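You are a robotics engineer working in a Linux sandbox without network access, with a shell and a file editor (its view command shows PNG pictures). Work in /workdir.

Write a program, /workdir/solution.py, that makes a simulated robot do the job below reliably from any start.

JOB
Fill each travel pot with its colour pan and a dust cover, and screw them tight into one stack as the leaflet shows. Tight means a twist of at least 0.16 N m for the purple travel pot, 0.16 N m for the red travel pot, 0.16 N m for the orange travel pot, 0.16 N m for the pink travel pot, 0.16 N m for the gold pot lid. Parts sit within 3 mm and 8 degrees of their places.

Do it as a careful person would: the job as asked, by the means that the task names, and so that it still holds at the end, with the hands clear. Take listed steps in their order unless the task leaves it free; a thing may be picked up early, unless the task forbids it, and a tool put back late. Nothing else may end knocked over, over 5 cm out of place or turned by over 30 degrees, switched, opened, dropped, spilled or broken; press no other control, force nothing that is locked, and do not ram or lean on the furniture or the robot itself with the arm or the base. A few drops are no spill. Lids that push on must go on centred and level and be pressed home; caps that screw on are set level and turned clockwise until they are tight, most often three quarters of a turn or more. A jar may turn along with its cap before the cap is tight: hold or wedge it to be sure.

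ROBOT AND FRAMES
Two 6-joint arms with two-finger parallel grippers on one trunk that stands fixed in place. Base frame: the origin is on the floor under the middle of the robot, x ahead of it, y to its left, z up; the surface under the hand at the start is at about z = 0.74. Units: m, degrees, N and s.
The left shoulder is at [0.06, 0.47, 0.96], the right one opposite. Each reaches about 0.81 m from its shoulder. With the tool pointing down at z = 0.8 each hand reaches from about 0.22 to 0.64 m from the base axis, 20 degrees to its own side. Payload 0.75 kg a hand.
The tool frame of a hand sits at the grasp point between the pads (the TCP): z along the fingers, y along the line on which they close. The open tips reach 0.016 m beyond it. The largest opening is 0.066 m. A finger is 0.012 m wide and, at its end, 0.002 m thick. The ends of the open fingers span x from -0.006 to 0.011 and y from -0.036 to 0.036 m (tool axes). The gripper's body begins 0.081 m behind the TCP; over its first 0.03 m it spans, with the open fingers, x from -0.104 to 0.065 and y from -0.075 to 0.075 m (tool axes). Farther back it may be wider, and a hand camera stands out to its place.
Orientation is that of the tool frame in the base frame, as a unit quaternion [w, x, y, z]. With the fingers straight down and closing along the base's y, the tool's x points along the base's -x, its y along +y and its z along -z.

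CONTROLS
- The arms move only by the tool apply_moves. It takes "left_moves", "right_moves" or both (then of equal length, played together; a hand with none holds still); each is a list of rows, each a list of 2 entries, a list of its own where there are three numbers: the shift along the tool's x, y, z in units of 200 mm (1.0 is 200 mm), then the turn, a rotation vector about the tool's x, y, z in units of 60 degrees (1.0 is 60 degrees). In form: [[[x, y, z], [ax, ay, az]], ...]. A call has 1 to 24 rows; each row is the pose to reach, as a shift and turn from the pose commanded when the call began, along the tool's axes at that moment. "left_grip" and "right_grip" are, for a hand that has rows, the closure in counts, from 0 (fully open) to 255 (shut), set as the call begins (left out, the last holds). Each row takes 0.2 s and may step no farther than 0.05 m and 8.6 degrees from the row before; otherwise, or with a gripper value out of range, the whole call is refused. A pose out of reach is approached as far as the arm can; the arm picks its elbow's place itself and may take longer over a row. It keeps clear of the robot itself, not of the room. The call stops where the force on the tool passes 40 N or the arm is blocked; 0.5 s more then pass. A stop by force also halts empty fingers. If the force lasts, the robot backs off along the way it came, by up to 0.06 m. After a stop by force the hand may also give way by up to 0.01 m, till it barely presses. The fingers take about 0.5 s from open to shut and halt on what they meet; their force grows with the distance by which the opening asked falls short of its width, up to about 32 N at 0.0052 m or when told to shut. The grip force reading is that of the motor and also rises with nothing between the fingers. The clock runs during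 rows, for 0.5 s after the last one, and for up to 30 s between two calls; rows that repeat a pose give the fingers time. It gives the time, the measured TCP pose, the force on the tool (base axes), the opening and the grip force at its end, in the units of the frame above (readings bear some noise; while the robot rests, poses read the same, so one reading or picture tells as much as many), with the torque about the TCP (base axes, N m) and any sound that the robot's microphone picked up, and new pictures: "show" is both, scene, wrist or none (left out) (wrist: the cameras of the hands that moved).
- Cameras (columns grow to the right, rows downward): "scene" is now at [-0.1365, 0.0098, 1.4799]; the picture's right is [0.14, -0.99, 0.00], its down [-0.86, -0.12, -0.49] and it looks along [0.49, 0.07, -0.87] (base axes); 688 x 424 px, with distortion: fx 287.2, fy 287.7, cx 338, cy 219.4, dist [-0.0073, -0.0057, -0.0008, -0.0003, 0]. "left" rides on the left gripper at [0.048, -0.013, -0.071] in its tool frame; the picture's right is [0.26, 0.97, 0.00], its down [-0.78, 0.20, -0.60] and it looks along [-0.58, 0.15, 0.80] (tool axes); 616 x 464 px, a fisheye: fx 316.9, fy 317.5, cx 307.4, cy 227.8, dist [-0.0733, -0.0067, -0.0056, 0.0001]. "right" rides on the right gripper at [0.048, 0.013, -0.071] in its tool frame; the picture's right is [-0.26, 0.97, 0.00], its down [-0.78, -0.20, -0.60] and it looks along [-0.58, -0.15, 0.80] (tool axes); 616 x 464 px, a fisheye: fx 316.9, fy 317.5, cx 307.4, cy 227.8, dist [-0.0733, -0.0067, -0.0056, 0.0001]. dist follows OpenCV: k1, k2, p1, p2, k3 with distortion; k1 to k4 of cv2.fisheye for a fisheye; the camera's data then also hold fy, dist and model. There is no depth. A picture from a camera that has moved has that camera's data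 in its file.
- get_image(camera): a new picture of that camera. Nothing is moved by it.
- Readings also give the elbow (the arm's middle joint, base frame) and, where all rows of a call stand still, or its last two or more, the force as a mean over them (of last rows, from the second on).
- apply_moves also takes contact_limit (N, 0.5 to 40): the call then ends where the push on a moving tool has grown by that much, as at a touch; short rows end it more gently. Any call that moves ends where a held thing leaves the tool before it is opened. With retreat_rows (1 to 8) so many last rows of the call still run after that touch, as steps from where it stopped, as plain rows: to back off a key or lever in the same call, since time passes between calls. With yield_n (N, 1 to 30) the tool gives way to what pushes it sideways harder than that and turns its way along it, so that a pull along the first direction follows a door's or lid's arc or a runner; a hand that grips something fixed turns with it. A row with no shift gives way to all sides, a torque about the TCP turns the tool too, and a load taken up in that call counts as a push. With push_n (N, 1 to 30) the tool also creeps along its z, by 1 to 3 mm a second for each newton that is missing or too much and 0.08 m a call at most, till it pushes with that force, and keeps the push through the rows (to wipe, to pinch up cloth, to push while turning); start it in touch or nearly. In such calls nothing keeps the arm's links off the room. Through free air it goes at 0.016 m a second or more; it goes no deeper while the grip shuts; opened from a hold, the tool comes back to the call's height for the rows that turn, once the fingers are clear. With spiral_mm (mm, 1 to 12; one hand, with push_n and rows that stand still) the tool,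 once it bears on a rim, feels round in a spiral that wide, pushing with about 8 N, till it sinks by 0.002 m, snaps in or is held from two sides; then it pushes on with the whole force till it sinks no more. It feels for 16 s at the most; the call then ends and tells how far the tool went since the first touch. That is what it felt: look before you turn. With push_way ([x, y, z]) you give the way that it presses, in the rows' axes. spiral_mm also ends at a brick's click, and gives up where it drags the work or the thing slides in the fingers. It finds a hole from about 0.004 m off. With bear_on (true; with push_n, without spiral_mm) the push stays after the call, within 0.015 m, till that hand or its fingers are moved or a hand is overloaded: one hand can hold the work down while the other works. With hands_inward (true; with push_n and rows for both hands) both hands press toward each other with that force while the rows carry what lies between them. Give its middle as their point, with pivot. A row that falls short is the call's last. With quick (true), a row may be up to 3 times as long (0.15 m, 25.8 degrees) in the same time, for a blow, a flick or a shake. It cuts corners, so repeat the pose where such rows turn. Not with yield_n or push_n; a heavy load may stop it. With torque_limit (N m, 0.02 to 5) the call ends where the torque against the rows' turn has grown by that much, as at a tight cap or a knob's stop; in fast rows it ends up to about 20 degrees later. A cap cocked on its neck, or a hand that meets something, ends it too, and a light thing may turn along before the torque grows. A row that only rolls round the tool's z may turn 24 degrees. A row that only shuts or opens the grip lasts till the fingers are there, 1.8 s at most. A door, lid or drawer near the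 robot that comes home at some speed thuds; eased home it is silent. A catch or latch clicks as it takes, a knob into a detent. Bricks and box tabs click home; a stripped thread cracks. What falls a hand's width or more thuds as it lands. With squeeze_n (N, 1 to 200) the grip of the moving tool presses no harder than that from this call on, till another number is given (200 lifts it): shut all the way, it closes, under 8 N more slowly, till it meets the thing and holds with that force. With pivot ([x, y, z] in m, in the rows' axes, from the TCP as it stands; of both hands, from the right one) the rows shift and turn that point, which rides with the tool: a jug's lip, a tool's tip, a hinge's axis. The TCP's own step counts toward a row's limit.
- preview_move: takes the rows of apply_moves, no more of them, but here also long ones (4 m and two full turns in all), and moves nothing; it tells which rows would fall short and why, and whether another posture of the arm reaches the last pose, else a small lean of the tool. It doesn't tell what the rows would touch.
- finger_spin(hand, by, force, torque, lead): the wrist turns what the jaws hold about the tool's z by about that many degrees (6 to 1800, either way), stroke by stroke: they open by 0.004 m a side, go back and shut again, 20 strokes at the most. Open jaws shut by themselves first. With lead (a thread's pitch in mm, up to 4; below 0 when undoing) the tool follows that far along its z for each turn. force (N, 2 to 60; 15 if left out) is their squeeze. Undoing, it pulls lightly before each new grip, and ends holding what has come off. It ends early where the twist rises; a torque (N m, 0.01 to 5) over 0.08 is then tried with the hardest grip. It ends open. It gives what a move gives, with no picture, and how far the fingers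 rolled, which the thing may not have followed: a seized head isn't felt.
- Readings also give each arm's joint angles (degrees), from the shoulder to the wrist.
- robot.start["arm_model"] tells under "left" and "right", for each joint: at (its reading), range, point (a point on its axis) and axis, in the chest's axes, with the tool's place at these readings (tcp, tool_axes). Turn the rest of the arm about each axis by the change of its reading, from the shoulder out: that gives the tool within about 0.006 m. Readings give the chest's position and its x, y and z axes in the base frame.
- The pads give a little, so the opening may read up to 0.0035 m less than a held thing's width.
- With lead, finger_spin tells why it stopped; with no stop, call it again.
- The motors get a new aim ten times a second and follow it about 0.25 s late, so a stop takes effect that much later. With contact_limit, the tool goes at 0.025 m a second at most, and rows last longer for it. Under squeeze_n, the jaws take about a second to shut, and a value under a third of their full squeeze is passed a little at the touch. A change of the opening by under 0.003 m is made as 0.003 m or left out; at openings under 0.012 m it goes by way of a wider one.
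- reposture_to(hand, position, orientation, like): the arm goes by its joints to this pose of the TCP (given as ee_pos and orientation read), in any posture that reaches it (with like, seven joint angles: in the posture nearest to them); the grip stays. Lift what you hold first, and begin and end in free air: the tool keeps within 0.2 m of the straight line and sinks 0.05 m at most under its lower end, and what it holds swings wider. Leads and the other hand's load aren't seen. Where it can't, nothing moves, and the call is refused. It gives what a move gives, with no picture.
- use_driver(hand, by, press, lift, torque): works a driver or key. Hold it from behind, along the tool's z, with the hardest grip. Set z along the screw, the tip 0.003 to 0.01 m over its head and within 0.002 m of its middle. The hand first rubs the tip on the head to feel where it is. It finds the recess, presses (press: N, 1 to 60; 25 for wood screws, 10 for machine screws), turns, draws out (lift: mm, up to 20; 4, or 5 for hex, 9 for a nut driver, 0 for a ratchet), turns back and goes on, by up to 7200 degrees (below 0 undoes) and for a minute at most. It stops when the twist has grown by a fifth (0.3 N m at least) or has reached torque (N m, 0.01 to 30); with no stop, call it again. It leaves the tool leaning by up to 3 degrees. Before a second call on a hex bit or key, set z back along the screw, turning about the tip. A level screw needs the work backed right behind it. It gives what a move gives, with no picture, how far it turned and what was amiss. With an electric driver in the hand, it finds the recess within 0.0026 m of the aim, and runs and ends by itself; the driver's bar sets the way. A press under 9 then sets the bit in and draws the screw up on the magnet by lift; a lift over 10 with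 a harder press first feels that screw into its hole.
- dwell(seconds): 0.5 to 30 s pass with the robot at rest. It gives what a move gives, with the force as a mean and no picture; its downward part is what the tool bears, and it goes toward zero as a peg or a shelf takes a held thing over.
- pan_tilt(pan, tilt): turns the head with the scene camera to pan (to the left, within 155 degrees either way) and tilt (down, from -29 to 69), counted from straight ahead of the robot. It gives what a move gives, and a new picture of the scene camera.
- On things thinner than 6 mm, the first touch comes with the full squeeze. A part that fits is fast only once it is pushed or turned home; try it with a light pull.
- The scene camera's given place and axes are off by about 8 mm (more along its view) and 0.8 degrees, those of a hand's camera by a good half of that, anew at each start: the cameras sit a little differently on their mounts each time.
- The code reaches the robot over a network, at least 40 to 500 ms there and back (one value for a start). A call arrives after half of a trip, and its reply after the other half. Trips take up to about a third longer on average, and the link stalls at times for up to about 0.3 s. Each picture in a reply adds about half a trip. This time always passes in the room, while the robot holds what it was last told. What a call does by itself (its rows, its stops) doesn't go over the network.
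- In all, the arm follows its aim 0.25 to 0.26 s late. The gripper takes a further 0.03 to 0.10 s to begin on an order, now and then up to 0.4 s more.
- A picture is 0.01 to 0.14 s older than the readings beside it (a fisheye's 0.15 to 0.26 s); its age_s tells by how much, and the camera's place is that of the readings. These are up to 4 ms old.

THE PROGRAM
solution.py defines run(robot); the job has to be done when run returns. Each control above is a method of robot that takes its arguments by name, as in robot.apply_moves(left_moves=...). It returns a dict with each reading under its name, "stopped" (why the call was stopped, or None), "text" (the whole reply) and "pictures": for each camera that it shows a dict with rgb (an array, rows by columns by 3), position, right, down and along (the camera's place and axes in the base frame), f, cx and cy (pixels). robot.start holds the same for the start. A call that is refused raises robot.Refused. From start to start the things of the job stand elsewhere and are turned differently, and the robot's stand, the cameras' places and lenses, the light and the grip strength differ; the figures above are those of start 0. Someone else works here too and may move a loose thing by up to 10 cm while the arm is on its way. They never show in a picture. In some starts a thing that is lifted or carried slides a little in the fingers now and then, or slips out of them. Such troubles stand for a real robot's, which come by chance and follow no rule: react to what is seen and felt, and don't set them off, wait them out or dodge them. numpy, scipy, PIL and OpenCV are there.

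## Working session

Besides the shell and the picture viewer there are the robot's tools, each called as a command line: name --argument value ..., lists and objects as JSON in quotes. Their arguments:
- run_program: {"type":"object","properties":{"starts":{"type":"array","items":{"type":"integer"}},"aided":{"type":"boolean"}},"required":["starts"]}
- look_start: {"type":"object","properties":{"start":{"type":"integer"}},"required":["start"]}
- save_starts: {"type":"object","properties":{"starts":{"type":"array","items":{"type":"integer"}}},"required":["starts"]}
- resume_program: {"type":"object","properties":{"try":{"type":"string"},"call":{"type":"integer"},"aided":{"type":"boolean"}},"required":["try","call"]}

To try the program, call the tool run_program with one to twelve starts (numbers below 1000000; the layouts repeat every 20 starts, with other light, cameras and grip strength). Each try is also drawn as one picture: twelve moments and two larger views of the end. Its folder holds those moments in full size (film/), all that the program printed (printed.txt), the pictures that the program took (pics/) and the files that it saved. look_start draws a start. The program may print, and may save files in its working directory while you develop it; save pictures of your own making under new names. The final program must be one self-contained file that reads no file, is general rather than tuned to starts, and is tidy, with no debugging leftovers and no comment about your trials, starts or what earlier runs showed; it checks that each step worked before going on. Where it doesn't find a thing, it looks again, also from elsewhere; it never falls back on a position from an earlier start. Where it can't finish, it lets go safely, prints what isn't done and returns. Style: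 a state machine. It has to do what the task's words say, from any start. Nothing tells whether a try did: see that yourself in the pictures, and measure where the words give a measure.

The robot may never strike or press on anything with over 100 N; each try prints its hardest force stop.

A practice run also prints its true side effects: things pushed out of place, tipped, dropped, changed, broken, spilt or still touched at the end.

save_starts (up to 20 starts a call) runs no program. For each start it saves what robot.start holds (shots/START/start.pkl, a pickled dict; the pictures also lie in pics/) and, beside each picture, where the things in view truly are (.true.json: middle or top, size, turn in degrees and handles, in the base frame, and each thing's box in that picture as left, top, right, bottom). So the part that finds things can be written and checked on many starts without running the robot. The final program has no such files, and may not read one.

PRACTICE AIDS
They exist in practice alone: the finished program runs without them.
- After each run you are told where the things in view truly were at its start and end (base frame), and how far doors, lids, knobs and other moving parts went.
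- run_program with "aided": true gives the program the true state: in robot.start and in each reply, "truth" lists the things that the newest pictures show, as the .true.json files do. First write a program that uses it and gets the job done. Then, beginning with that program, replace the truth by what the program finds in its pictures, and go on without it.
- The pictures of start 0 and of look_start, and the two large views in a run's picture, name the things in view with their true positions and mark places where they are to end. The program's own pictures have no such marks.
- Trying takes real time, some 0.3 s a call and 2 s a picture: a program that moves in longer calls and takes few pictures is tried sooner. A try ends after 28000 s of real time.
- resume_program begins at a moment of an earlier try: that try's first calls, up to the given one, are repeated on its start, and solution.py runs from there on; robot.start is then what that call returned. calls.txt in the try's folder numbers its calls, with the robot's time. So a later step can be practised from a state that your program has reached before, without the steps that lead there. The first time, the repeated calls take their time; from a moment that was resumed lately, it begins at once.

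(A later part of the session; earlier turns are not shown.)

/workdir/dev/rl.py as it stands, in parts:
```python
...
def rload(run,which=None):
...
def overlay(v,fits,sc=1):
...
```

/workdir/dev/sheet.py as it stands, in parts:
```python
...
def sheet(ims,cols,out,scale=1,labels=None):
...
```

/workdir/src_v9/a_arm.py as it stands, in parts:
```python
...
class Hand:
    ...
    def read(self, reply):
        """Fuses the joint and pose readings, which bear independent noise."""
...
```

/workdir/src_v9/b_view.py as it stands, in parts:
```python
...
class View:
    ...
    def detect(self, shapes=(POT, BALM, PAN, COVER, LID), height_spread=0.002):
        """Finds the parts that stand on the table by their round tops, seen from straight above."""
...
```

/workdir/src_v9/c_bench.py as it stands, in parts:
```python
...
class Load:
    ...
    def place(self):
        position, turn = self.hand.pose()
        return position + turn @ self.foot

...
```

```bash
cd /workdir && cat src/c_bench.py
```

```text
def group(fits, radius):
    """Groups the sightings of the same part."""
    groups = []
    for fit in sorted(fits, key=lambda f: -f.support):
        for members in groups:
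            if members[0].name == fit.name and np.linalg.norm((members[0].place - fit.place)[:2]) < radius:
                members.append(fit)
                break
        else:
            groups.append([fit])
    return groups


def calibrate(hands, groups, scales):
    """Adjusts the joint offsets, base shift and camera mount of both arms until all sightings of each part agree.
    Each picture may be off a little on its own."""
    views = list(dict.fromkeys(fit.view for members in groups for fit in members))
    first_place, first_view = 30, 30 + 2 * len(groups)
    spread = np.r_[np.tile(np.r_[DEG * np.array([2, 2, 2, 4, 3, 4]), [0.003] * 3, np.ones(6)], 2), np.ones(2 * len(groups)),
                   np.tile(np.repeat([0.0003, 0.0014], 3), len(views))]
    state = np.r_[hands[0].error, hands[1].error, np.ravel([np.median([f.place[:2] for f in g], axis=0) for g in groups]),
                  np.zeros(6 * len(views))]
    expected, prior = np.zeros(len(state)), np.diag(1 / spread ** 2)
    expected[first_place:first_view] = state[first_place:first_view]
    for k, hand in enumerate(hands):
        mount = slice(15 * k + 9, 15 * k + 15)
        expected[mount], prior[mount, mount] = hand.finger_fit
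    for scale in scales:
        normal, gradient = prior.copy(), prior @ (state - expected)
        frames = {view: (view.camera(), view.hand.chain(view.q + view.hand.error[:6])) for view in views}
        for number, members in enumerate(groups):
            spot = first_place + 2 * number + np.arange(2)
            place = np.r_[state[spot], TABLE]
            for fit in members:
                (position, turn), (_, tool, axes, points) = frames[fit.view]
                own = first_view + 6 * views.index(fit.view) + np.arange(6)
                line = place - position
                loose = np.vstack([np.eye(3), cross(np.eye(3), line)]).T
                moves = np.vstack([cross(axes, place - points - fit.view.hand.error[6:9]), np.eye(3), tool.T, cross(tool.T, line)]).T
                jac = fit.weight @ turn.T @ np.hstack([-moves, np.eye(3)[:, :2], -loose])
                miss = fit.weight @ (turn.T @ (line - loose @ state[own]) - fit.seen)
                columns = np.r_[15 * hands.index(fit.view.hand) + np.arange(15), spot, own]
                weight = 1 / (1 + miss @ miss / scale ** 2)
                normal[np.ix_(columns, columns)] += weight * jac.T @ jac
                gradient[columns] += weight * jac.T @ miss
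        state -= np.linalg.solve(normal, gradient)
        hands[0].error, hands[1].error = state[:15].copy(), state[15:30].copy()


class Part:
    def __init__(self, name, shape, place, height=None):
        self.name, self.shape, self.place, self.height = name, shape, place, height or shape.height

    def hides(self, points, view):
        line = points[..., None, :] + np.linspace(0, 1, 60)[:, None] * (view.camera()[0] - points)[..., None, :]
        return ((apart(line, self.place) < self.shape.radius + 0.005) & (line[..., 2] < TABLE + self.height + 0.015)).any(axis=-1)


class Load:
    """A part in a hand: its foot and its axis in the tool frame."""

    def __init__(self, hand, part, foot):
        position, turn = hand.pose()
        self.hand, self.part, self.foot, self.axis = hand, part, turn.T @ (foot - position), turn.T @ UP

    def place(self):
        position, turn = self.hand.pose()
        return position + turn @ self.foot

    def tilt(self):
        """The tilt of the hand at which the part is level; one too slight to be told by a picture is none."""
        tilt = np.arctan2(-self.axis[0], -self.axis[2]) / DEG
        return tilt * (abs(tilt) > 1.5)

    def balls(self):
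        ring = np.vstack([circle(self.part.shape.radius - 0.005, 0.005, 10), [0, 0, 0.005]])
        return np.c_[self.foot + ring @ upright(self.axis).T, np.full(len(ring), 0.005)]


class Bench:
    """The loose parts, the bare wood, and the room that all other things leave. Wherever a picture shows wood,
    the line of sight is free."""

    CORNER, CELL = np.array([0.1, -0.7, TABLE]), np.array([0.005, 0.005, 0.01])

    def __init__(self, views, parts):
        self.parts = parts
        cells = self.CORNER + self.CELL * np.moveaxis(np.mgrid[:160, :280, :1], 0, -1)[:, :, 0]
        heights = np.full(cells.shape[:2], 0.13)
        for view in views:
            wood = cv2.erode(np.float32(view.wooden(view.image)) * view.mask, np.ones((3, 3)))
            for level in np.arange(0, 0.13, 0.01):
                heights[(sample(wood, view.pixels(cells + level * UP)) > 0.99) & (heights > level)] = level
        for part in parts:
            heights[apart(cells, part.place) < part.shape.radius + 0.012] = 0
        heights = ndimage.grey_opening(heights, size=(3, 3))
        near, right = np.min([part.place[:2] for part in parts], axis=0)
        left = cells[0, (heights[cells[:, 0, 0] > near] == 0).sum(axis=0) > 30, 1].max()
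        standing = ndimage.distance_transform_edt(heights == 0) * self.CELL[0] > 0.034
        standing &= (cells[..., 0] > near) & (cells[..., 1] > right - 0.03) & (cells[..., 1] < left)
        self.spots = cells[::2, ::2][standing[::2, ::2]]
        heights[(cells[..., 0] < near - 0.02) | (cells[..., 1] > left - 0.01)] = 0
        blobs, _ = ndimage.label(heights > 0.125)
        leaflets = ndimage.binary_dilation((blobs > 0) & (np.bincount(blobs.ravel())[blobs] > 400), iterations=4) & (heights > 0)
        heights[leaflets] = np.minimum(1.4 * self.CELL[0] * np.cumsum(leaflets, axis=0), 0.23)[leaflets]
        heights[cells[..., 0] < 0.175] = 0.1
        self.heights = heights
        self.field = ndimage.distance_transform_edt(np.arange(32) * self.CELL[2] >= heights[..., None], sampling=self.CELL)

    def named(self, name):
        return [part for part in self.parts if part.name == name]

    def others(self, *parts):
        return [part for part in self.parts if part not in parts]

    def room(self, hand, stances, width, parts):
        """How far the hand keeps from the surroundings and the given parts."""
        points, radii = hand.balls(stances, width)
        gaps = ndimage.map_coordinates(self.field, np.moveaxis((points - self.CORNER) / self.CELL, -1, 0), order=1, mode="nearest")
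        for part in parts:
            beside, above = apart(points, part.place) - part.shape.radius, points[..., 2] - TABLE - part.height
            gaps = np.minimum(gaps, np.hypot(np.maximum(beside, 0), np.maximum(above, 0)))
        return (gaps - radii).min(axis=-1)

    def sightings(self, view, stack):
        """What a picture shows on the table, apart from the stack and what it hides."""
        return [fit for fit in view.detect() if not (stack and stack.hides(fit.place + fit.shape.height * UP, view))]

    def bare(self, view, spot, part):
        """Whether only wood is seen where a part is to stand."""
        points = spot + np.vstack([circle(ring, 0, int(1500 * ring)) for ring in np.arange(0.003, part.shape.radius + 0.006, 0.004)])
        pixels, hidden = view.pixels(points), np.any([other.hides(points, view) for other in self.others(part)], axis=0)
        return (view.shows(pixels) & ~hidden & ~view.wooden(sample(view.image, pixels))).mean() < 0.025

    def route(self, hand, goal, parts):
        """The lowest arch to a stance that keeps clear of everything."""
        share = (1 - np.cos(np.linspace(0, np.pi, 41)))[:, None] / 2
        line = hand.stance() * (1 - share) + goal * share
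        best = -np.inf, None
        for height in np.arange(0, 0.2, 0.01):
            path = line + RISE * height * np.sin(np.pi * share).clip(0) ** 0.35
            path = hand.drawn_in(np.vstack([path[0], hand.bent(path[1:-1]), path[-1]]))
            room = self.room(hand, path, hand.width if hand.load else OPEN, parts)
            ends = [room[end] + 0.2 * np.linalg.norm(path[:, :3] - path[end, :3], axis=1) for end in (0, -1)]
            spare = (room - np.minimum(np.minimum(*ends), 0.015)).min()
            if spare > best[0]:
                best = spare, path[1:]
            if spare > -0.002:
                break
        return best[1]

    def grasp(self, hand, shape, place, tilt, parts):
        """Cost and stance of the best grip on a part at a place with a given tilt."""
        swings = np.arange(-150.0, 151, 10)
        stances = gripping(hand, shape, place, swings, tilt)
        usable = hand.reaches(stances) & hand.reaches(stances + HOVER * RISE)
        if not usable.any():
            return np.inf, None
        stances = stances[usable]
        column = stances[:, None] + RISE * HOVER * np.array([[0], [0.4]])
        room = self.room(hand, column, shape.opening, parts).min(axis=1)
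        room = np.minimum(room, self.room(hand, stances + HOVER * RISE, OPEN, parts))
        costs = tilt / 25 + 20 * (tilt > SLANT) + abs(stances[:, 3]) / 400
        costs += hand.strain(stances) + (np.maximum(0.014 - room, 0) / 0.007) ** 2
        for k in np.argsort(costs)[:4]:
            if room[k] > 0.002 and hand.can_take(stances[k]):
                return costs[k], stances[k]
        return np.inf, None

    def best_grasp(self, hands, shape, place, parts, tilts=TILTS):
        return min((self.grasp(hand, shape, place, tilt, parts) for hand in hands for tilt in tilts), key=lambda option: option[0])

    def first_to_move(self, hands, part, stack):
        """The part itself if a hand gets at it, or else a neighbour that bars it."""
        near = sorted(self.others(stack), key=lambda other: apart(other.place, part.place))[:5]
        for k, other in enumerate(near):
            if self.best_grasp(hands, part.shape, part.place, self.others(*near[:k + 1]))[0] < np.inf:
                return other
        return part

    def plan_move(self, hands, part, spots, costs, further=lambda spot: 0):
        """The cheapest way to carry a part to one of the spots: hand, grip, spot and the swing there."""
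        others, best = self.others(part), (np.inf, None)
        for hand in hands:
            for tilt in TILTS:
                cost, stance = self.grasp(hand, part.shape, part.place, tilt, others)
                least, options = cost + costs + hand.strain(gripping(hand, part.shape, spots, 0, min(tilt, SLANT))), 0
                for k in np.argsort(least)[::5]:
                    if least[k] >= best[0] or options == 8:
                        break
                    more, there = self.grasp(hand, part.shape, spots[k], min(tilt, SLANT), others)
                    if more < np.inf:
                        total, options = cost + costs[k] + more + further(spots[k]), options + 1
                        if total < best[0]:
                            best = total, (hand, stance, spots[k], there[3])
        return best[1]

    def rest_for(self, hand, site):
        """A spot near the hand where it can put its load down, and the swing there."""
        part = hand.load.part
        spots, costs = self.free_spots(part, site)
        costs += 5 * apart(spots, hand.stance()) + 4 * apart(spots, hand.shoulder)
        for spot in spots[np.argsort(costs)][::3]:
            cost, stance = self.grasp(hand, part.shape, spot, np.clip(hand.load.tilt(), -15, SLANT), self.others(part))
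            if cost < 4:
                return spot, stance[3]
        raise Trouble("no place to put the %s down" % part.name)

    def free_spots(self, part, site):
        """Spots where a part can stand clear of the site, with a cost for distance and crowding."""
        gaps = np.min([apart(self.spots, other.place) - other.shape.radius for other in self.others(part)], axis=0) - part.shape.radius
        free = (gaps > 0.016) & (apart(self.spots, site) > 0.1)
        return self.spots[free], 3 * apart(self.spots[free], part.place) + 25 * np.maximum(0.04 - gaps[free], 0)

    def hold_height(self, hand, place, parts, lowest=0.0):
        """The lowest height at which a level hand gets at the stack."""
        for height in np.arange(max(lowest, TABLE + 0.08), TABLE + 0.125, 0.005):
            way = hand.way_out(holding(hand, place, height))
            if self.room(hand, way, OPEN, parts).min() > 0.006 and all(map(hand.can_take, way)):
                return height
        return np.inf


def gripping(hand, shape, foot, swing, tilt):
    height = shape.tips + shape.bearing * np.cos(tilt * DEG) + 0.004 * np.sin(tilt * DEG)
    return hand.bringing(np.array([0, 0, 0.016 - shape.bearing]), foot + height * UP, swing, tilt)


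def holding(hand, place, height):
    """The stance in which a level hand holds the stack."""
    return hand.bringing(np.array([0, 0, 0.005]), np.r_[place[:2], height], 0, 90)
```

```bash
cd /workdir && sed -n 1,330p src/d_job.py
```

```text
BASE = "black pot"
STEPS = [name for colour in ("purple", "red", "orange", "pink") for name in (colour + " pot", colour + " pan", "cover")] + ["lid"]
SHAPES = [POT, PAN, COVER] * 4 + [LID]
PITCH, THREAD = 25.25 * MM, 4.0 * MM
SEATS = {PAN: 10.5 * MM, COVER: 21.0 * MM}
STROKE = 150.0
SWINGS = np.arange(-STROKE, STROKE + 1, 15)
PATIENCE = 50
# Aims for a landing on the neck, outward and sideways; the soft arm drifts outward where it bears on something.
LANDINGS = MM * np.array([[-0.6, 0, 0], [-0.6, 0.7, 0], [-0.6, -0.7, 0]])
# Stances of the left hand; the right one takes their mirror images.
PARK = np.array([0.25, 0.4, 1.02, 0, 0])
LOOKOUTS = np.array([[0.33, 0.22, 0.95, 43, 0], [0.45, 0.24, 0.95, 30, 0], [0.57, 0.2, 0.94, 25, 15], [0.47, 0.02, 0.93, -20, 22],
                     [0.34, 0.03, 0.91, 100, 0]])
MORE_LOOKOUTS = np.array([[0.42, 0.33, 0.93, 140, 0], [0.4, 0.1, 0.91, -70, 0], [0.28, 0.1, 0.91, 30, 0], [0.5, 0.35, 0.94, -30, 0]])


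def mirrored(hand, stance):
    return stance * [1, hand.side, 1, hand.side, 1]


def pots_on(steps):
    """How many pots are screwed on after so many steps; the lid counts as one."""
    return (steps + 2) // 3


def final_tilts(shape):
    """The tilts of the grip by which a part may go onto the stack."""
    return TILTS[:3] if shape in SEATS else TILTS[:1]


class Job:
    """The state machine. Each state does one step, checks it and returns the next state."""

    def __init__(self, robot):
        self.robot = robot
        self.hands = [Hand(robot, "left"), Hand(robot, "right")]
        self.parked = dict.fromkeys(self.hands, False)
        self.bench = self.site = self.builder = self.holder = self.holder_way = self.stack = self.top = None
        self.done = self.troubles = self.landings = 0
        self.caught, self.states = False, [0] * (len(STEPS) + 1)

    def run(self):
        state = self.survey
        while state and self.states[self.done] < PATIENCE + 5:
            self.states[self.done] += 1
            try:
                if self.states[self.done] == PATIENCE:
                    raise Trouble("too many tries")
                state = state()
            except (Trouble, self.robot.Refused, ValueError, cv2.error) as trouble:
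                print("Trouble after %d of %d steps: %s" % (self.done, len(STEPS), trouble))
                self.troubles += 1
                state = self.recover
        print("Not done: " + ", ".join(STEPS[self.done:]) if self.done < len(STEPS) else "The stack is filled and tight.")

    # Moves

    def park(self, hand):
        if not self.parked[hand]:
            if self.bench and hand.stance()[4] < 60:
                hand.go(*self.bench.route(hand, mirrored(hand, PARK), self.bench.parts), speed=0.25)
            else:
                hand.swing_to(mirrored(hand, PARK))
            self.parked[hand] = True

    def travel(self, hand, goal, **options):
        self.park(self.hands[hand is self.hands[0]])
        self.parked[hand] = False
        way = self.bench.route(hand, goal, self.bench.others(hand.load and hand.load.part)) if self.bench else [goal]
        hand.go(*way, speed=0.15 if hand.load else 0.25, **options)

    def close(self, hand, width, picture=False):
        hand.grip(0, picture)
        if not hand.holds(width):
            raise Trouble("no proper hold")

    def take(self, hand, part, foot, swing, tilt):
        """Comes down on a part and grips it."""
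        stance = gripping(hand, part.shape, foot, swing, tilt)
        for _ in range(3):
            hand.go(stance, width=part.shape.opening)
            hand.settle(stance, 0.0008, 0.001, 3)
            self.close(hand, part.shape.width)
            if abs(hand.stance()[2] - stance[2]) < 0.0025:
                break
        hand.load = Load(hand, part, foot)
        hand.load.foot[1] = 0

    def let_go(self, hand, gap=0.016, rise=HOVER):
        hand.grip(hand.width + gap)
        hand.load = None
        hand.go(hand.drawn_in(hand.stance() + rise * RISE))

    def pick(self, hand, part, stance):
        self.travel(hand, stance + HOVER * RISE, width=OPEN, picture=True)
        foot = self.find_part(View(hand), part).place
        part.place = np.r_[foot[:2], TABLE]
        self.take(hand, part, (foot + part.place) / 2, *stance[3:])
        width = hand.width
        hand.go(hand.stance() + 0.025 * RISE)
        if hand.width < width - 0.001:
            hand.go(hand.stance() - 0.01 * RISE, free=False)
            self.let_go(hand)
            raise Trouble("the %s has slid to the fingertips" % part.name)

    def put(self, hand, spot, swing):
        load = hand.load
        tilt = np.clip(load.tilt(), -15, SLANT)
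        self.travel(hand, hand.bringing(load.foot, spot, swing, tilt) + 0.025 * RISE, picture=True)
        seen = self.find_load(View(hand))
        stance = hand.bringing(load.foot, spot + 0.004 * UP * (not seen), swing, load.tilt())
        if not hand.can_take(stance):
            stance = hand.bringing(load.foot, spot + load.part.shape.radius * np.sin(abs(load.tilt() - tilt) * DEG) * UP, swing, tilt)
        hand.go(stance)
        if hand.stance()[2] > stance[2] + 0.001:
            hand.go(stance - 0.0005 * RISE, free=False)
        load.part.place = spot
        self.let_go(hand)

    def carry(self, part, plan):
        if not plan:
            raise Trouble("no way to move the " + part.name)
        hand, stance, spot, swing = plan
        self.pick(hand, part, stance)
        if self.taken(hand, spot, swing):
            self.bench.spots = self.bench.spots[apart(self.bench.spots, spot) > 0.03]
            self.put(hand, part.place, stance[3])
            raise Trouble("something lies where the %s was to go" % part.name)
        self.put(hand, spot, swing)

    def stage(self, part, later):
        """Brings a part to where the builder can take it for the stack, or else nearer to there."""
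        bench, builder = self.bench, self.builder
        part = bench.first_to_move(self.hands, part, self.stack)
        spots, costs = bench.free_spots(part, self.site)
        strain = builder.strain(gripping(builder, part.shape, spots, 0, final_tilts(part.shape)[-1] / 2))
        costs += np.minimum(strain, 3 + 10 * apart(spots, builder.shoulder)) + 100 * (apart(spots, part.place) < 0.02)
        others = bench.others(part) + later

        def further(spot):
            cost = bench.best_grasp([builder], part.shape, spot, others, final_tilts(part.shape))[0]
            return cost if cost < 3 else 5 + bench.best_grasp([builder], part.shape, spot, others)[0]

        self.carry(part, bench.plan_move(self.hands, part, spots, costs, further))

    def look_at_stack(self, swings):
        """Takes the builder to where it sees the top of the stack beside what it holds."""
        hand = self.builder
        tip = hand.load.foot[2] if hand.load else 0.022
        stances = hand.bringing(np.array([0.03, 0, tip + 0.022]), self.stack.place + self.stack.height * UP, swings, 0)
        room = self.bench.room(hand, stances, OPEN, self.bench.others(self.stack, hand.load and hand.load.part))
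        costs = abs(swings - hand.stance()[3]) / 90 + 100 * ~hand.reaches(stances) + 100 * np.maximum(0.015 - room, 0)
        self.travel(hand, hand.drawn_in(stances[costs.argmin()]), picture=True, **({} if hand.load else {"width": OPEN}))
        return View(hand), swings[costs.argmin()]

    def come_over_mouth(self, swings, shift=(0, 0, 0)):
        """Brings the load level over the stack's mouth. Gives that stance."""
        hand, load = self.builder, self.builder.load
        view, swing = self.look_at_stack(swings)
        if (not self.find_load(view) or abs(load.tilt()) > final_tilts(load.part.shape)[-1] + 10
                or load.foot[2] > 0.028 + load.part.shape.tips):
            raise Trouble("the %s has slid in the fingers" % load.part.name)
        view.hide(load)
        if not self.find_top(view, pots_on(self.done)):
            raise Trouble("the stack is not where it was")
        aim = self.top + rot(hand.bearing(self.top) * UP) @ shift + (POT.height + 0.003) * UP
        stance = hand.bringing(load.foot, aim, swing, load.tilt())
        hand.go(stance + 0.012 * RISE, stance, speed=0.1)
        hand.settle(stance, 0.0007, 0.0015)
        return stance

    def withdraw(self):
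        """The holder lets go and leaves along the way it came."""
        holder, way = self.holder, self.holder_way
        holder.grip(OPEN)
        holder.go(*way[min(np.linalg.norm(way - holder.stance(), axis=1).argmin() + 1, len(way) - 1):])
        self.holder_way = None

    def nudge(self):
        """Moves a part that may lie askew on the stack to the middle, from two sides."""
        hand = self.builder
        for swing in (0, 90):
            stance = np.r_[self.stack.place + (self.stack.shape.height + 0.018) * UP, swing, 0]
            self.travel(hand, stance + HOVER * RISE, width=OPEN)
            hand.go(stance)
            hand.settle(stance, 0.001, 0.001, 3)
            hand.grip(SHAPES[self.done].width + 0.001)
            self.let_go(hand, OPEN)

    def retake(self, foot, swing):
        """Grips the part of this step where it lies on the stack."""
        hand, part = self.builder, Part(STEPS[self.done], SHAPES[self.done], self.stack.place)
        self.travel(hand, gripping(hand, part.shape, foot, swing, 0) + 0.035 * RISE)
        self.take(hand, part, foot, swing, 0)

    def lower_stack(self, loose=0.0):
        hand = self.builder
        stance = hand.bringing(hand.load.foot, self.top + (PITCH + loose) * UP, hand.stance()[3], hand.load.tilt())
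        if hand.stance()[2] > stance[2] + 0.005:
            hand.go(stance, free=False)

    def straighten(self):
        """Grips the pot or lid on the neck afresh, if it may lie askew in the fingers. Tells whether it sits level."""
        hand, load = self.builder, self.builder.load
        if load.part.shape is POT and not load.tilt() and abs(load.foot[0]) < 0.002:
            return True
        hand.press(0)
        hand.grip(OPEN)
        self.take(hand, load.part, self.top + (PITCH + THREAD) * UP, hand.stance()[3], 0)
        hand.grip(0, picture=True)
        return self.find_load(View(hand)) and abs(hand.load.tilt()) < 4.5

    def wind_back(self, look):
        """Takes a fresh hold for a stroke, and looks, if asked to, whether the part lies in the middle of the pads."""
        hand, part = self.builder, self.builder.load.part
        hand.grip(OPEN)
        hand.roll(hand.stance()[3] - STROKE)
        self.close(hand, part.shape.width, look)
        if look and self.find_load(View(hand)) and abs(hand.load.foot[0]) > 0.002:
            self.take(hand, part, hand.load.place(), STROKE, 0)

    def on_neck(self, hand):
        """Whether the hand holds a pot or the lid that it has set on the stack."""
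        part = hand.load and hand.load.part
        return part and hand.holds(part.shape.width) and part not in self.bench.parts and part.shape not in SEATS

    def note_thread(self, caught):
        pots = pots_on(self.done + caught)
        self.caught, self.stack.shape = caught, pot(below=pots * PITCH / MM) if pots else BALM
        self.stack.height = self.stack.shape.height

    def free(self, hand):
        """Puts down what a hand still holds and takes it up into free air."""
        load = hand.load
        if load and hand.width > 0.6 * load.part.shape.width and load.part in self.bench.parts:
            hand.go(hand.drawn_in(hand.stance() + 0.02 * RISE), free=False)
            hand.swing_to(hand.stance())
            self.put(hand, *self.bench.rest_for(hand, self.site))
            return
        if load:
            self.bench.parts = self.bench.others(load.part)
        self.let_go(hand, 0.008 if hand.width < 0.04 else 0.016, 0.035)
        hand.swing_to(hand.stance())

    # Looks

    def taken(self, hand, spot, swing):
        """Looks past the load whether something has been moved onto the spot where it is to go."""
        load = hand.load
        stance = hand.drawn_in(hand.bringing(load.foot + [0.036, 0, 0.06], spot, swing, min(load.tilt(), SLANT)))
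        if self.bench.room(hand, stance, hand.width, self.bench.others(load.part)) < 0.008:
            return False
        self.travel(hand, stance, picture=True)
        view = View(hand)
        seen = self.find_load(view)
        view.hide(load)
        return seen and not self.bench.bare(view, spot, load.part)

    def find_part(self, view, part):
        fit = view.locate(part.shape, part.place, 0.008, 0.0012)
        if not fit or fit.support < (0.48 if part.shape is LID else 0.55):
            raise Trouble("the %s is not where it was" % part.name)
        if part is not self.stack and view.name_of(part.shape, fit.place, margin=8) not in (part.name, ""):
            raise Trouble("another part lies in the place of the " + part.name)
        return fit

    def find_load(self, view):
        """Measures how the load lies in the fingers; a pitch or a long drop has to earn its place by a clearly better fit."""
        hand, fits = view.hand, []
        load, (position, turn) = hand.load, hand.pose()
        if load.part.shape is not COVER:
            view.mask[:] = 1
        guesses = [(pitch, 0) for pitch in (0, 7, -7, 14, -14, 22, -22)] + [(0, 0.017)] * (load.part.shape in (POT, BALM))
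        for pitch, drop in guesses:
            axis = turn @ rot([0, pitch * DEG, 0]) @ load.axis
            span = 0.008 if pitch or drop else 0.004
            foot = position + turn @ load.foot - drop * UP
            foot = view.search(load.part.shape, foot, lattice(span, turn[:, 0], span, turn[:, 2]), axis)
            fit = view.fit(load.part.shape, foot, axis, (0.0015,) * 3, 0.03)
            if fit and fit.support > 0.55:
                fits.append((fit.support - abs(pitch) / 80 - 5 * drop, fit))
        view.mask_fingers()
        if fits:
            fit = max(fits, key=lambda option: option[0])[1]
            load.foot, load.axis = turn.T @ (fit.place - position), turn.T @ fit.axis
            return fit

    def find_top(self, view, pots, loose=0.0):
        """Finds the top pot of the stack, or its lid, if it stands level at about the height it should."""
        foot, lid = self.stack.place + (pots * PITCH + loose / 2) * UP, pots == pots_on(len(STEPS))
        if lid and view.name_of(POT, foot - PITCH * UP) == STEPS[-4]:
            return None
        for rise, least in ((0, 0.7), (-0.003, 0.7), (0.003, 0.7), (0, 0.5)):
            fit = view.locate(LID if lid else SHOULDER, foot + rise * UP, 0.012, 0.003)
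            if fit and fit.support > least and abs(fit.place[2] - foot[2]) < 0.007 + loose / 2:
                self.top, self.stack.place = np.r_[fit.place[:2], (fit.place[2] + foot[2]) / 2], np.r_[fit.place[:2], TABLE]
                return fit

    def find_filling(self, view):
        """Finds the pan or cover of this step, if it lies flat in the top pot."""
        shape = SHAPES[self.done]
        view.keep_within(self.top + circle(0.0185, POT.height, 40))
        seat = self.top + SEATS[shape] * UP
        fit = view.locate(shape, seat, 0.002, 0.003)
        if (fit and fit.support > 0.6 and abs(fit.place[2] - seat[2]) < 0.005
                and view.name_of(shape, fit.place, shade=0.68) == STEPS[self.done]):
            return fit

    def find_stray(self, view):
        """Finds the pan or cover of this step, if it lies flat on the top pot's rim."""
        shape, rim = SHAPES[self.done], self.stack.place + self.stack.shape.height * UP
        fit = view.locate(shape, rim, 0.024, 0.003)
        if (fit and fit.support > 0.75 and apart(fit.place, rim) > 0.003 and abs(fit.place[2] - rim[2]) < 0.004
                and view.name_of(shape, fit.place) == STEPS[self.done]):
            return fit

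    def find_stack(self, views):
        """Finds a stack that has been moved, with or without the pot of this step."""
        stack, shifts = self.stack, lattice(0.12, np.eye(3)[0], 0.12, np.eye(3)[1], 0.002)
        for caught in (True, False) if SHAPES[self.done] is POT else (False,):
            self.note_thread(caught)
            name = ([BASE] + STEPS[::3])[pots_on(self.done + caught)]
            fits = [view.locate(stack.shape, view.search(stack.shape, stack.place, shifts), 0.003, 0.003) for view in views]
            fits = [fit for fit in fits if fit and fit.support > 0.6 and abs(fit.place[2] - TABLE) < 0.006
                    and fit.view.name_of(stack.shape, fit.place) == name]
            if fits:
                stack.place = np.r_[max(group(fits, 0.008), key=len)[0].place[:2], TABLE]
```

```bash
cd /workdir && sed -n 331,800p src/d_job.py
```

```text
                return True
        return False

    def tour(self, lookouts):
        """Pictures from the lookouts, which are turned a little otherwise after each trouble."""
        views = []
        for hand in self.hands:
            for stance in mirrored(hand, lookouts - [0, 0, 0, 25 * abs(np.sin(self.troubles)), 0]):
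                stance[2] = max(stance[2], TABLE + self.stack.height + 0.05 if self.stack else 0)
                self.travel(hand, hand.drawn_in(stance), width=OPEN, picture=True)
                views.append(View(hand))
        return views

    def take_stock(self, groups):
        """The parts still needed, by the best groups of sightings, and the names of those not seen."""
        parts, wanted = [], STEPS[self.done + self.caught:] + [BASE] * (not self.stack)
        for members in sorted(groups, key=lambda members: -sum(fit.support - 0.5 for fit in members)):
            place = np.r_[np.median([fit.place[:2] for fit in members], axis=0), TABLE]
            if members[0].name in wanted and all(apart(place, part.place) > 0.03 for part in parts):
                wanted.remove(members[0].name)
                parts.append(Part(members[0].name, members[0].shape, place))
        return parts, wanted

    # States

    def survey(self):
        """Finds all parts, and from them how the arms and cameras truly stand."""
        views = [] if self.troubles else [View(hand) for hand in self.hands]
        for hand in self.hands:
            self.park(hand)
        for lookouts in (LOOKOUTS, MORE_LOOKOUTS):
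            views += self.tour(lookouts)
            for hand in self.hands:
                fit_mount(hand, [view for view in views if view.hand is hand])
            rough = [fit for view in views for fit in view.detect((POT, BALM, PAN), 0.012)]
            calibrate(self.hands, group(rough, 0.15), (100, 50, 25, 12, 6, 3, 3))
            for _ in range(2):
                calibrate(self.hands, group([fit for view in views for fit in view.detect(height_spread=0.003)], 0.008), (6, 3, 3, 3))
            parts, missing = self.take_stock(group([fit for view in views for fit in view.detect()], 0.008))
            if not missing:
                self.bench = Bench(views, parts)
                return self.choose_site
        raise Trouble("not found: " + ", ".join(missing))

    def choose_site(self):
        """Chooses where the stack is built, which hand builds it and which one holds it."""
        bench, base = self.bench, self.bench.named(BASE)[0]
        spots, options = np.vstack([bench.spots, base.place]), []
        crowd = sum(0.3 * np.clip((0.125 - apart(spots, part.place)) / 0.05, 0, 1)
                    + (apart(spots, part.place) < (0.068 if part.name == STEPS[self.done] else 0.095)) for part in bench.others(base))
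        for builder, holder in (self.hands, self.hands[::-1]):
            far = sum(not builder.reaches(gripping(builder, part.shape, part.place, 0, 0) + HOVER * RISE) for part in bench.parts)
            out, across = apart(spots, builder.shoulder), apart(spots, holder.shoulder)
            costs = crowd + 0.8 * far + 0.5 * (apart(spots, base.place) > 0) + 4 * out + 2 * abs(across - 0.6)
            usable = (out < 0.55) & (across > 0.49) & (across < 0.73) & (spots[:, 0] > 0.3)
            options += [(costs[k], spots[k], builder, holder) for k in np.flatnonzero(usable)]
        for _, spot, builder, holder in sorted(options, key=lambda option: option[0]):
            sweep = gripping(builder, POT, spot + PITCH * UP, SWINGS, 0)
            if bench.room(builder, sweep, OPEN, []).min() > 0.02 and all(
                    bench.hold_height(holder, spot + shift, []) < TABLE + 0.09 for shift in circle(0.012, 0, 4)):
                self.site, self.builder, self.holder = spot, builder, holder
                return self.clear_site
        raise Trouble("no place to build the stack")

    def clear_site(self):
        """Moves off the parts that the growing stack would bar, and brings the balm pot to the site."""
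        bench, base = self.bench, self.bench.named(BASE)[0]
        for part in bench.others(base):
            turn = max(step for step, name in enumerate(STEPS) if name == part.name)
            later = [Part(BASE, POT, self.site, POT.height + PITCH * pots_on(turn))]
            distance, around = apart(part.place, self.site), bench.others(part, base) + later
            if distance < 0.064 or (distance < 0.2 and bench.best_grasp(self.hands, part.shape, part.place, around)[0] > 3.5):
                self.stage(part, later)
                return self.clear_site
        if apart(base.place, self.site) < 0.01:
            self.stack = base
            return self.fetch
        plan = bench.plan_move(self.hands, base, self.site[None], np.zeros(1))
        if plan:
            self.carry(base, plan)
        else:
            self.stage(base, [])
        return self.clear_site

    def fetch(self):
        """The builder takes the next part; one that is too far for a steep grip is brought nearer first."""
        if self.done == len(STEPS):
            return self.finish
        if self.caught:
            return self.review
        parts = self.bench.named(STEPS[self.done])
        if not parts:
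            return self.search
        shape, tilts = SHAPES[self.done], final_tilts(SHAPES[self.done])
        options = [(*self.bench.best_grasp([self.builder], shape, part.place, self.bench.others(part), tilts), part) for part in parts]
        cost, stance, part = min(options, key=lambda option: option[0] + 5 * apart(option[2].place, self.site))
        if cost > 3.5:
            self.stage(min(parts, key=lambda part: apart(part.place, self.builder.shoulder)), [])
            return self.fetch
        self.pick(self.builder, part, stance)
        return self.fill if shape in SEATS else self.set_on

    def fill(self):
        """Lowers a cover to its seat, or a pan as far as the fingers can follow, and lets it go."""
        hand = self.builder
        stance = self.come_over_mouth(SWINGS)
        self.bench.parts.remove(hand.load.part)
        if SHAPES[self.done] is PAN:
            stance[2] = self.top[2] + POT.height + 0.018
        else:
            stance[2] -= POT.height - SEATS[COVER]
        hand.go(stance)
        self.let_go(hand, 0.009, 0.023)
        return self.inspect

    def set_on(self):
        """Sets a pot or the lid on the neck and presses it down. It must neither stay up on the rim nor sit cocked."""
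        hand, shift = self.builder, LANDINGS[self.landings % len(LANDINGS)]
        seated = self.come_over_mouth(np.array([STROKE]), shift) - (0.003 + POT.height - PITCH - THREAD) * RISE
        self.bench.parts.remove(hand.load.part)
        self.landings += 1
        hand.go(seated, free=False)
        hand.press(0.007)
        return self.run_down if hand.stance()[2] < seated[2] + 0.0016 and self.straighten() else self.try_thread

    def run_down(self):
        """Starts the thread under a push, so that the stack does not turn along. The part has to sink."""
        hand = self.builder
        hand.press(0.007)
        height = hand.stance()[2]
        hand.roll(2 * STROKE)
        hand.press(0)
        self.note_thread(height - hand.stance()[2] > 0.0007)
        return self.hold if self.caught else self.try_thread

    def try_thread(self):
        """Lifts the pot or lid on the neck, and looks whether the stack comes along or stays behind."""
        hand = self.builder
        hand.go(hand.stance() + 0.012 * RISE, free=False)
        hand.swing_to(hand.stance())
        self.stack.height = pots_on(self.done + 1) * PITCH + POT.height
        view, _ = self.look_at_stack(np.clip(hand.stance()[3:4], -STROKE, STROKE))
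        view.hide(hand.load)
        self.note_thread(not self.find_top(view, pots_on(self.done)))
        if self.caught:
            self.lower_stack(THREAD)
            self.straighten()
            return self.hold
        self.bench.parts.append(hand.load.part)
        return self.set_on

    def hold(self):
        """The other hand takes hold of the pot below the joint; a low stack is lifted for that."""
        hand, holder = self.builder, self.holder
        seam = self.top[2] + PITCH
        height = self.bench.hold_height(holder, hand.load.place(), self.bench.others(self.stack), seam - 0.016)
        if height == np.inf:
            raise Trouble("no room to hold the stack")
        self.parked[holder], way = False, holder.way_out(holding(holder, hand.load.place(), height))
        holder.swing_to(way[-1])
        if height + 0.016 - seam > 0.002:
            hand.go(hand.stance() + (height + 0.016 - seam) * RISE, free=False)
        self.holder_way = way = holder.way_out(holding(holder, hand.load.place(), hand.load.place()[2] - 0.018))
        holder.go(*way[-2::-1], width=OPEN)
        holder.settle(way[0], 0.0012, 0.0025, 3)
        self.close(holder, POT.width)
        return self.tighten

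    def tighten(self):
        """Turns stroke by stroke until the wrist, which gives a degree for each 0.13 N m, stays far enough behind. The opening
        shrinks where the pads slip and begin to ride off."""
        hand, lags, slipped = self.builder, np.array([1.3]), False
        for _ in range(6):
            self.wind_back(slipped)
            if slipped and lags.max() > 2.3:
                return self.set_down
            width, slipped = hand.width, False
            while hand.stance()[3] > -STROKE and not slipped:
                lags = np.append(lags, hand.roll(20 if lags[-3:].max() < 1.3 else 5))
                slipped = hand.width < width - 0.0009
                if not slipped and (lags[-1] > 3.3 or np.maximum(lags - 1.7, 0).sum() > 6):
                    hand.roll(-lags[-1])
                    return self.set_down
            hand.roll(-max(lags[-1], 0.5))
        raise Trouble("the joint does not get tight")

    def set_down(self):
        self.withdraw()
        self.lower_stack()
        self.let_go(self.builder, rise=0.035)
        return self.inspect

    def inspect(self):
        """Looks whether the part of this step is in its place."""
        shape, pots = SHAPES[self.done], pots_on(self.done + 1)
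        self.stack.height = pots * PITCH + (LID if shape is LID else POT).height
        view, _ = self.look_at_stack(SWINGS)
        if not self.find_top(view, pots) or (shape in SEATS and not self.find_filling(view)):
            raise Trouble("the %s is not in its place" % STEPS[self.done])
        self.done, self.caught, self.landings = self.done + 1, False, 0
        return self.fetch

    def recover(self):
        """Frees the hands and goes on from what is then seen, unless this step has taken too many tries."""
        patient = self.states[self.done] < PATIENCE and self.done < len(STEPS)
        if self.holder_way is not None:
            self.builder.grip(0)
            self.withdraw()
        if self.builder and self.on_neck(self.builder):
            self.lower_stack(THREAD)
            if patient:
                return self.try_thread
        for hand in self.hands:
            if not self.parked[hand] and hand.stance()[4] < 60:
                self.free(hand)
        if not patient:
            return self.finish
        return self.review if self.stack else self.search if self.bench else self.survey

    def review(self):
        """Looks whether the part of this step has got onto the stack, and takes it up if it is not yet in its place."""
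        hand, shape, pots = self.builder, SHAPES[self.done], pots_on(self.done + 1)
        self.stack.height = pots * PITCH + (LID if shape is LID else POT).height + 0.005
        view, swing = self.look_at_stack(SWINGS)
        neck = self.stack.place
        if shape not in SEATS and self.find_top(view, pots, THREAD):
            foot = self.top + THREAD / 2 * UP * (not self.caught)
            self.stack.place, self.top = neck, neck + pots_on(self.done) * PITCH * UP
            self.retake(foot, STROKE)
            return self.try_thread
        if self.find_top(view, pots_on(self.done)):
            self.note_thread(False)
        else:
            self.top = None
        if shape in SEATS and self.top is not None and self.find_filling(view):
            self.done += 1
        elif shape in SEATS and (stray := self.find_stray(View(hand))):
            self.retake(stray.place, swing)
            self.bench.parts.append(hand.load.part)
            hand.go(hand.stance() + 0.02 * RISE)
            return self.fill
        return self.search

    def search(self):
        """Finds the parts that are left anew, and the stack if it has been moved."""
        fits, before, lost = [], self.bench.others(self.stack), self.stack and self.top is None
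        for lookouts in (LOOKOUTS, MORE_LOOKOUTS):
            views = self.tour(lookouts)
            lost = lost and not self.find_stack(views)
            fits += [fit for view in views for fit in self.bench.sightings(view, self.stack)]
            parts, missing = self.take_stock(group(fits, 0.008))
            if not missing and not lost:
                break
        needed = STEPS[self.done] if self.stack else BASE
        unseen = [old for old in before if old.name in missing and old.name != needed]
        parts += [old for old in unseen if all(apart(old.place, new.place) > 0.03 for new in parts)]
        self.bench.parts = parts + [self.stack] * bool(self.stack)
        if needed in missing and self.stack and not lost:
            self.nudge()
        if needed in missing or lost:
            raise Trouble("the %s is not found" % ("stack" if lost else needed))
        if not self.stack:
            return self.choose_site
        self.stack.height = self.stack.shape.height
        return self.fetch if apart(self.stack.place, self.site) < 0.02 else self.choose_site

    def finish(self):
        for hand in self.hands:
            self.park(hand)


def run(robot):
    Job(robot).run()
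```

```bash
cd /workdir && cat > dev/g465.py <<'E'
import sys
sys.argv=sys.argv[:1]
exec(open('dev/rl.py').read())
H,V=rload('048_start465/',[41,42,54])
ims=[]
for k in (41,42,54):
    v=V[k]; fits=v.detect()
    print(k,v.tag,v.hand.name,[(f.name,np.round(f.place*1000,1).tolist(),round(f.support,2)) for f in fits if f.place[0]>0.55])
    ims.append(overlay(v,fits))
sheet(ims,3,'view/a.png',1,['41','42','54'])
E
python3 dev/g465.py; python3 dev/sum.py 048_start465 'rouble|find_part|red pot' | head -30
```

```text
41 search right []
42 pick left []
54 pick left []
== runs/048_start465/trace.txt
STAGE3 red pot
PICK3 left red pot TROUBLE the red pot is not where it was
SEARCH3 NOTE [('cover', [359, -1]), ('cover', [631, -131]), ('pink pan', [490, -212]), ('lid', [435, 65]), ('orange pot', [417, -162]), ('red pot', [628, 89]), ('cover', [501, -282]), ('red pan', [408, -249]), ('orange pan', [329, -343]), ('pink pot', [339, -160]), ('black pot', [448, -88])]
STAGE3 red pot
PICK3 left red pot TROUBLE the red pot is not where it was
SEARCH3 NOTE [('cover', [359, 0]), ('cover', [631, -131]), ('pink pan', [490, -211]), ('orange pot', [417, -162]), ('lid', [434, 65]), ('red pan', [408, -249]), ('red pot', [628, 89]), ('cover', [501, -282]), ('orange pan', [330, -343]), ('pink pot', [339, -160]), ('black pot', [449, -87])]
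STAGE3 red pot
PICK3 left red pot part0.99(0.0,0.5,1.1)
PICK3 right red pot part0.90(-0.1,1.8,0.2)
```

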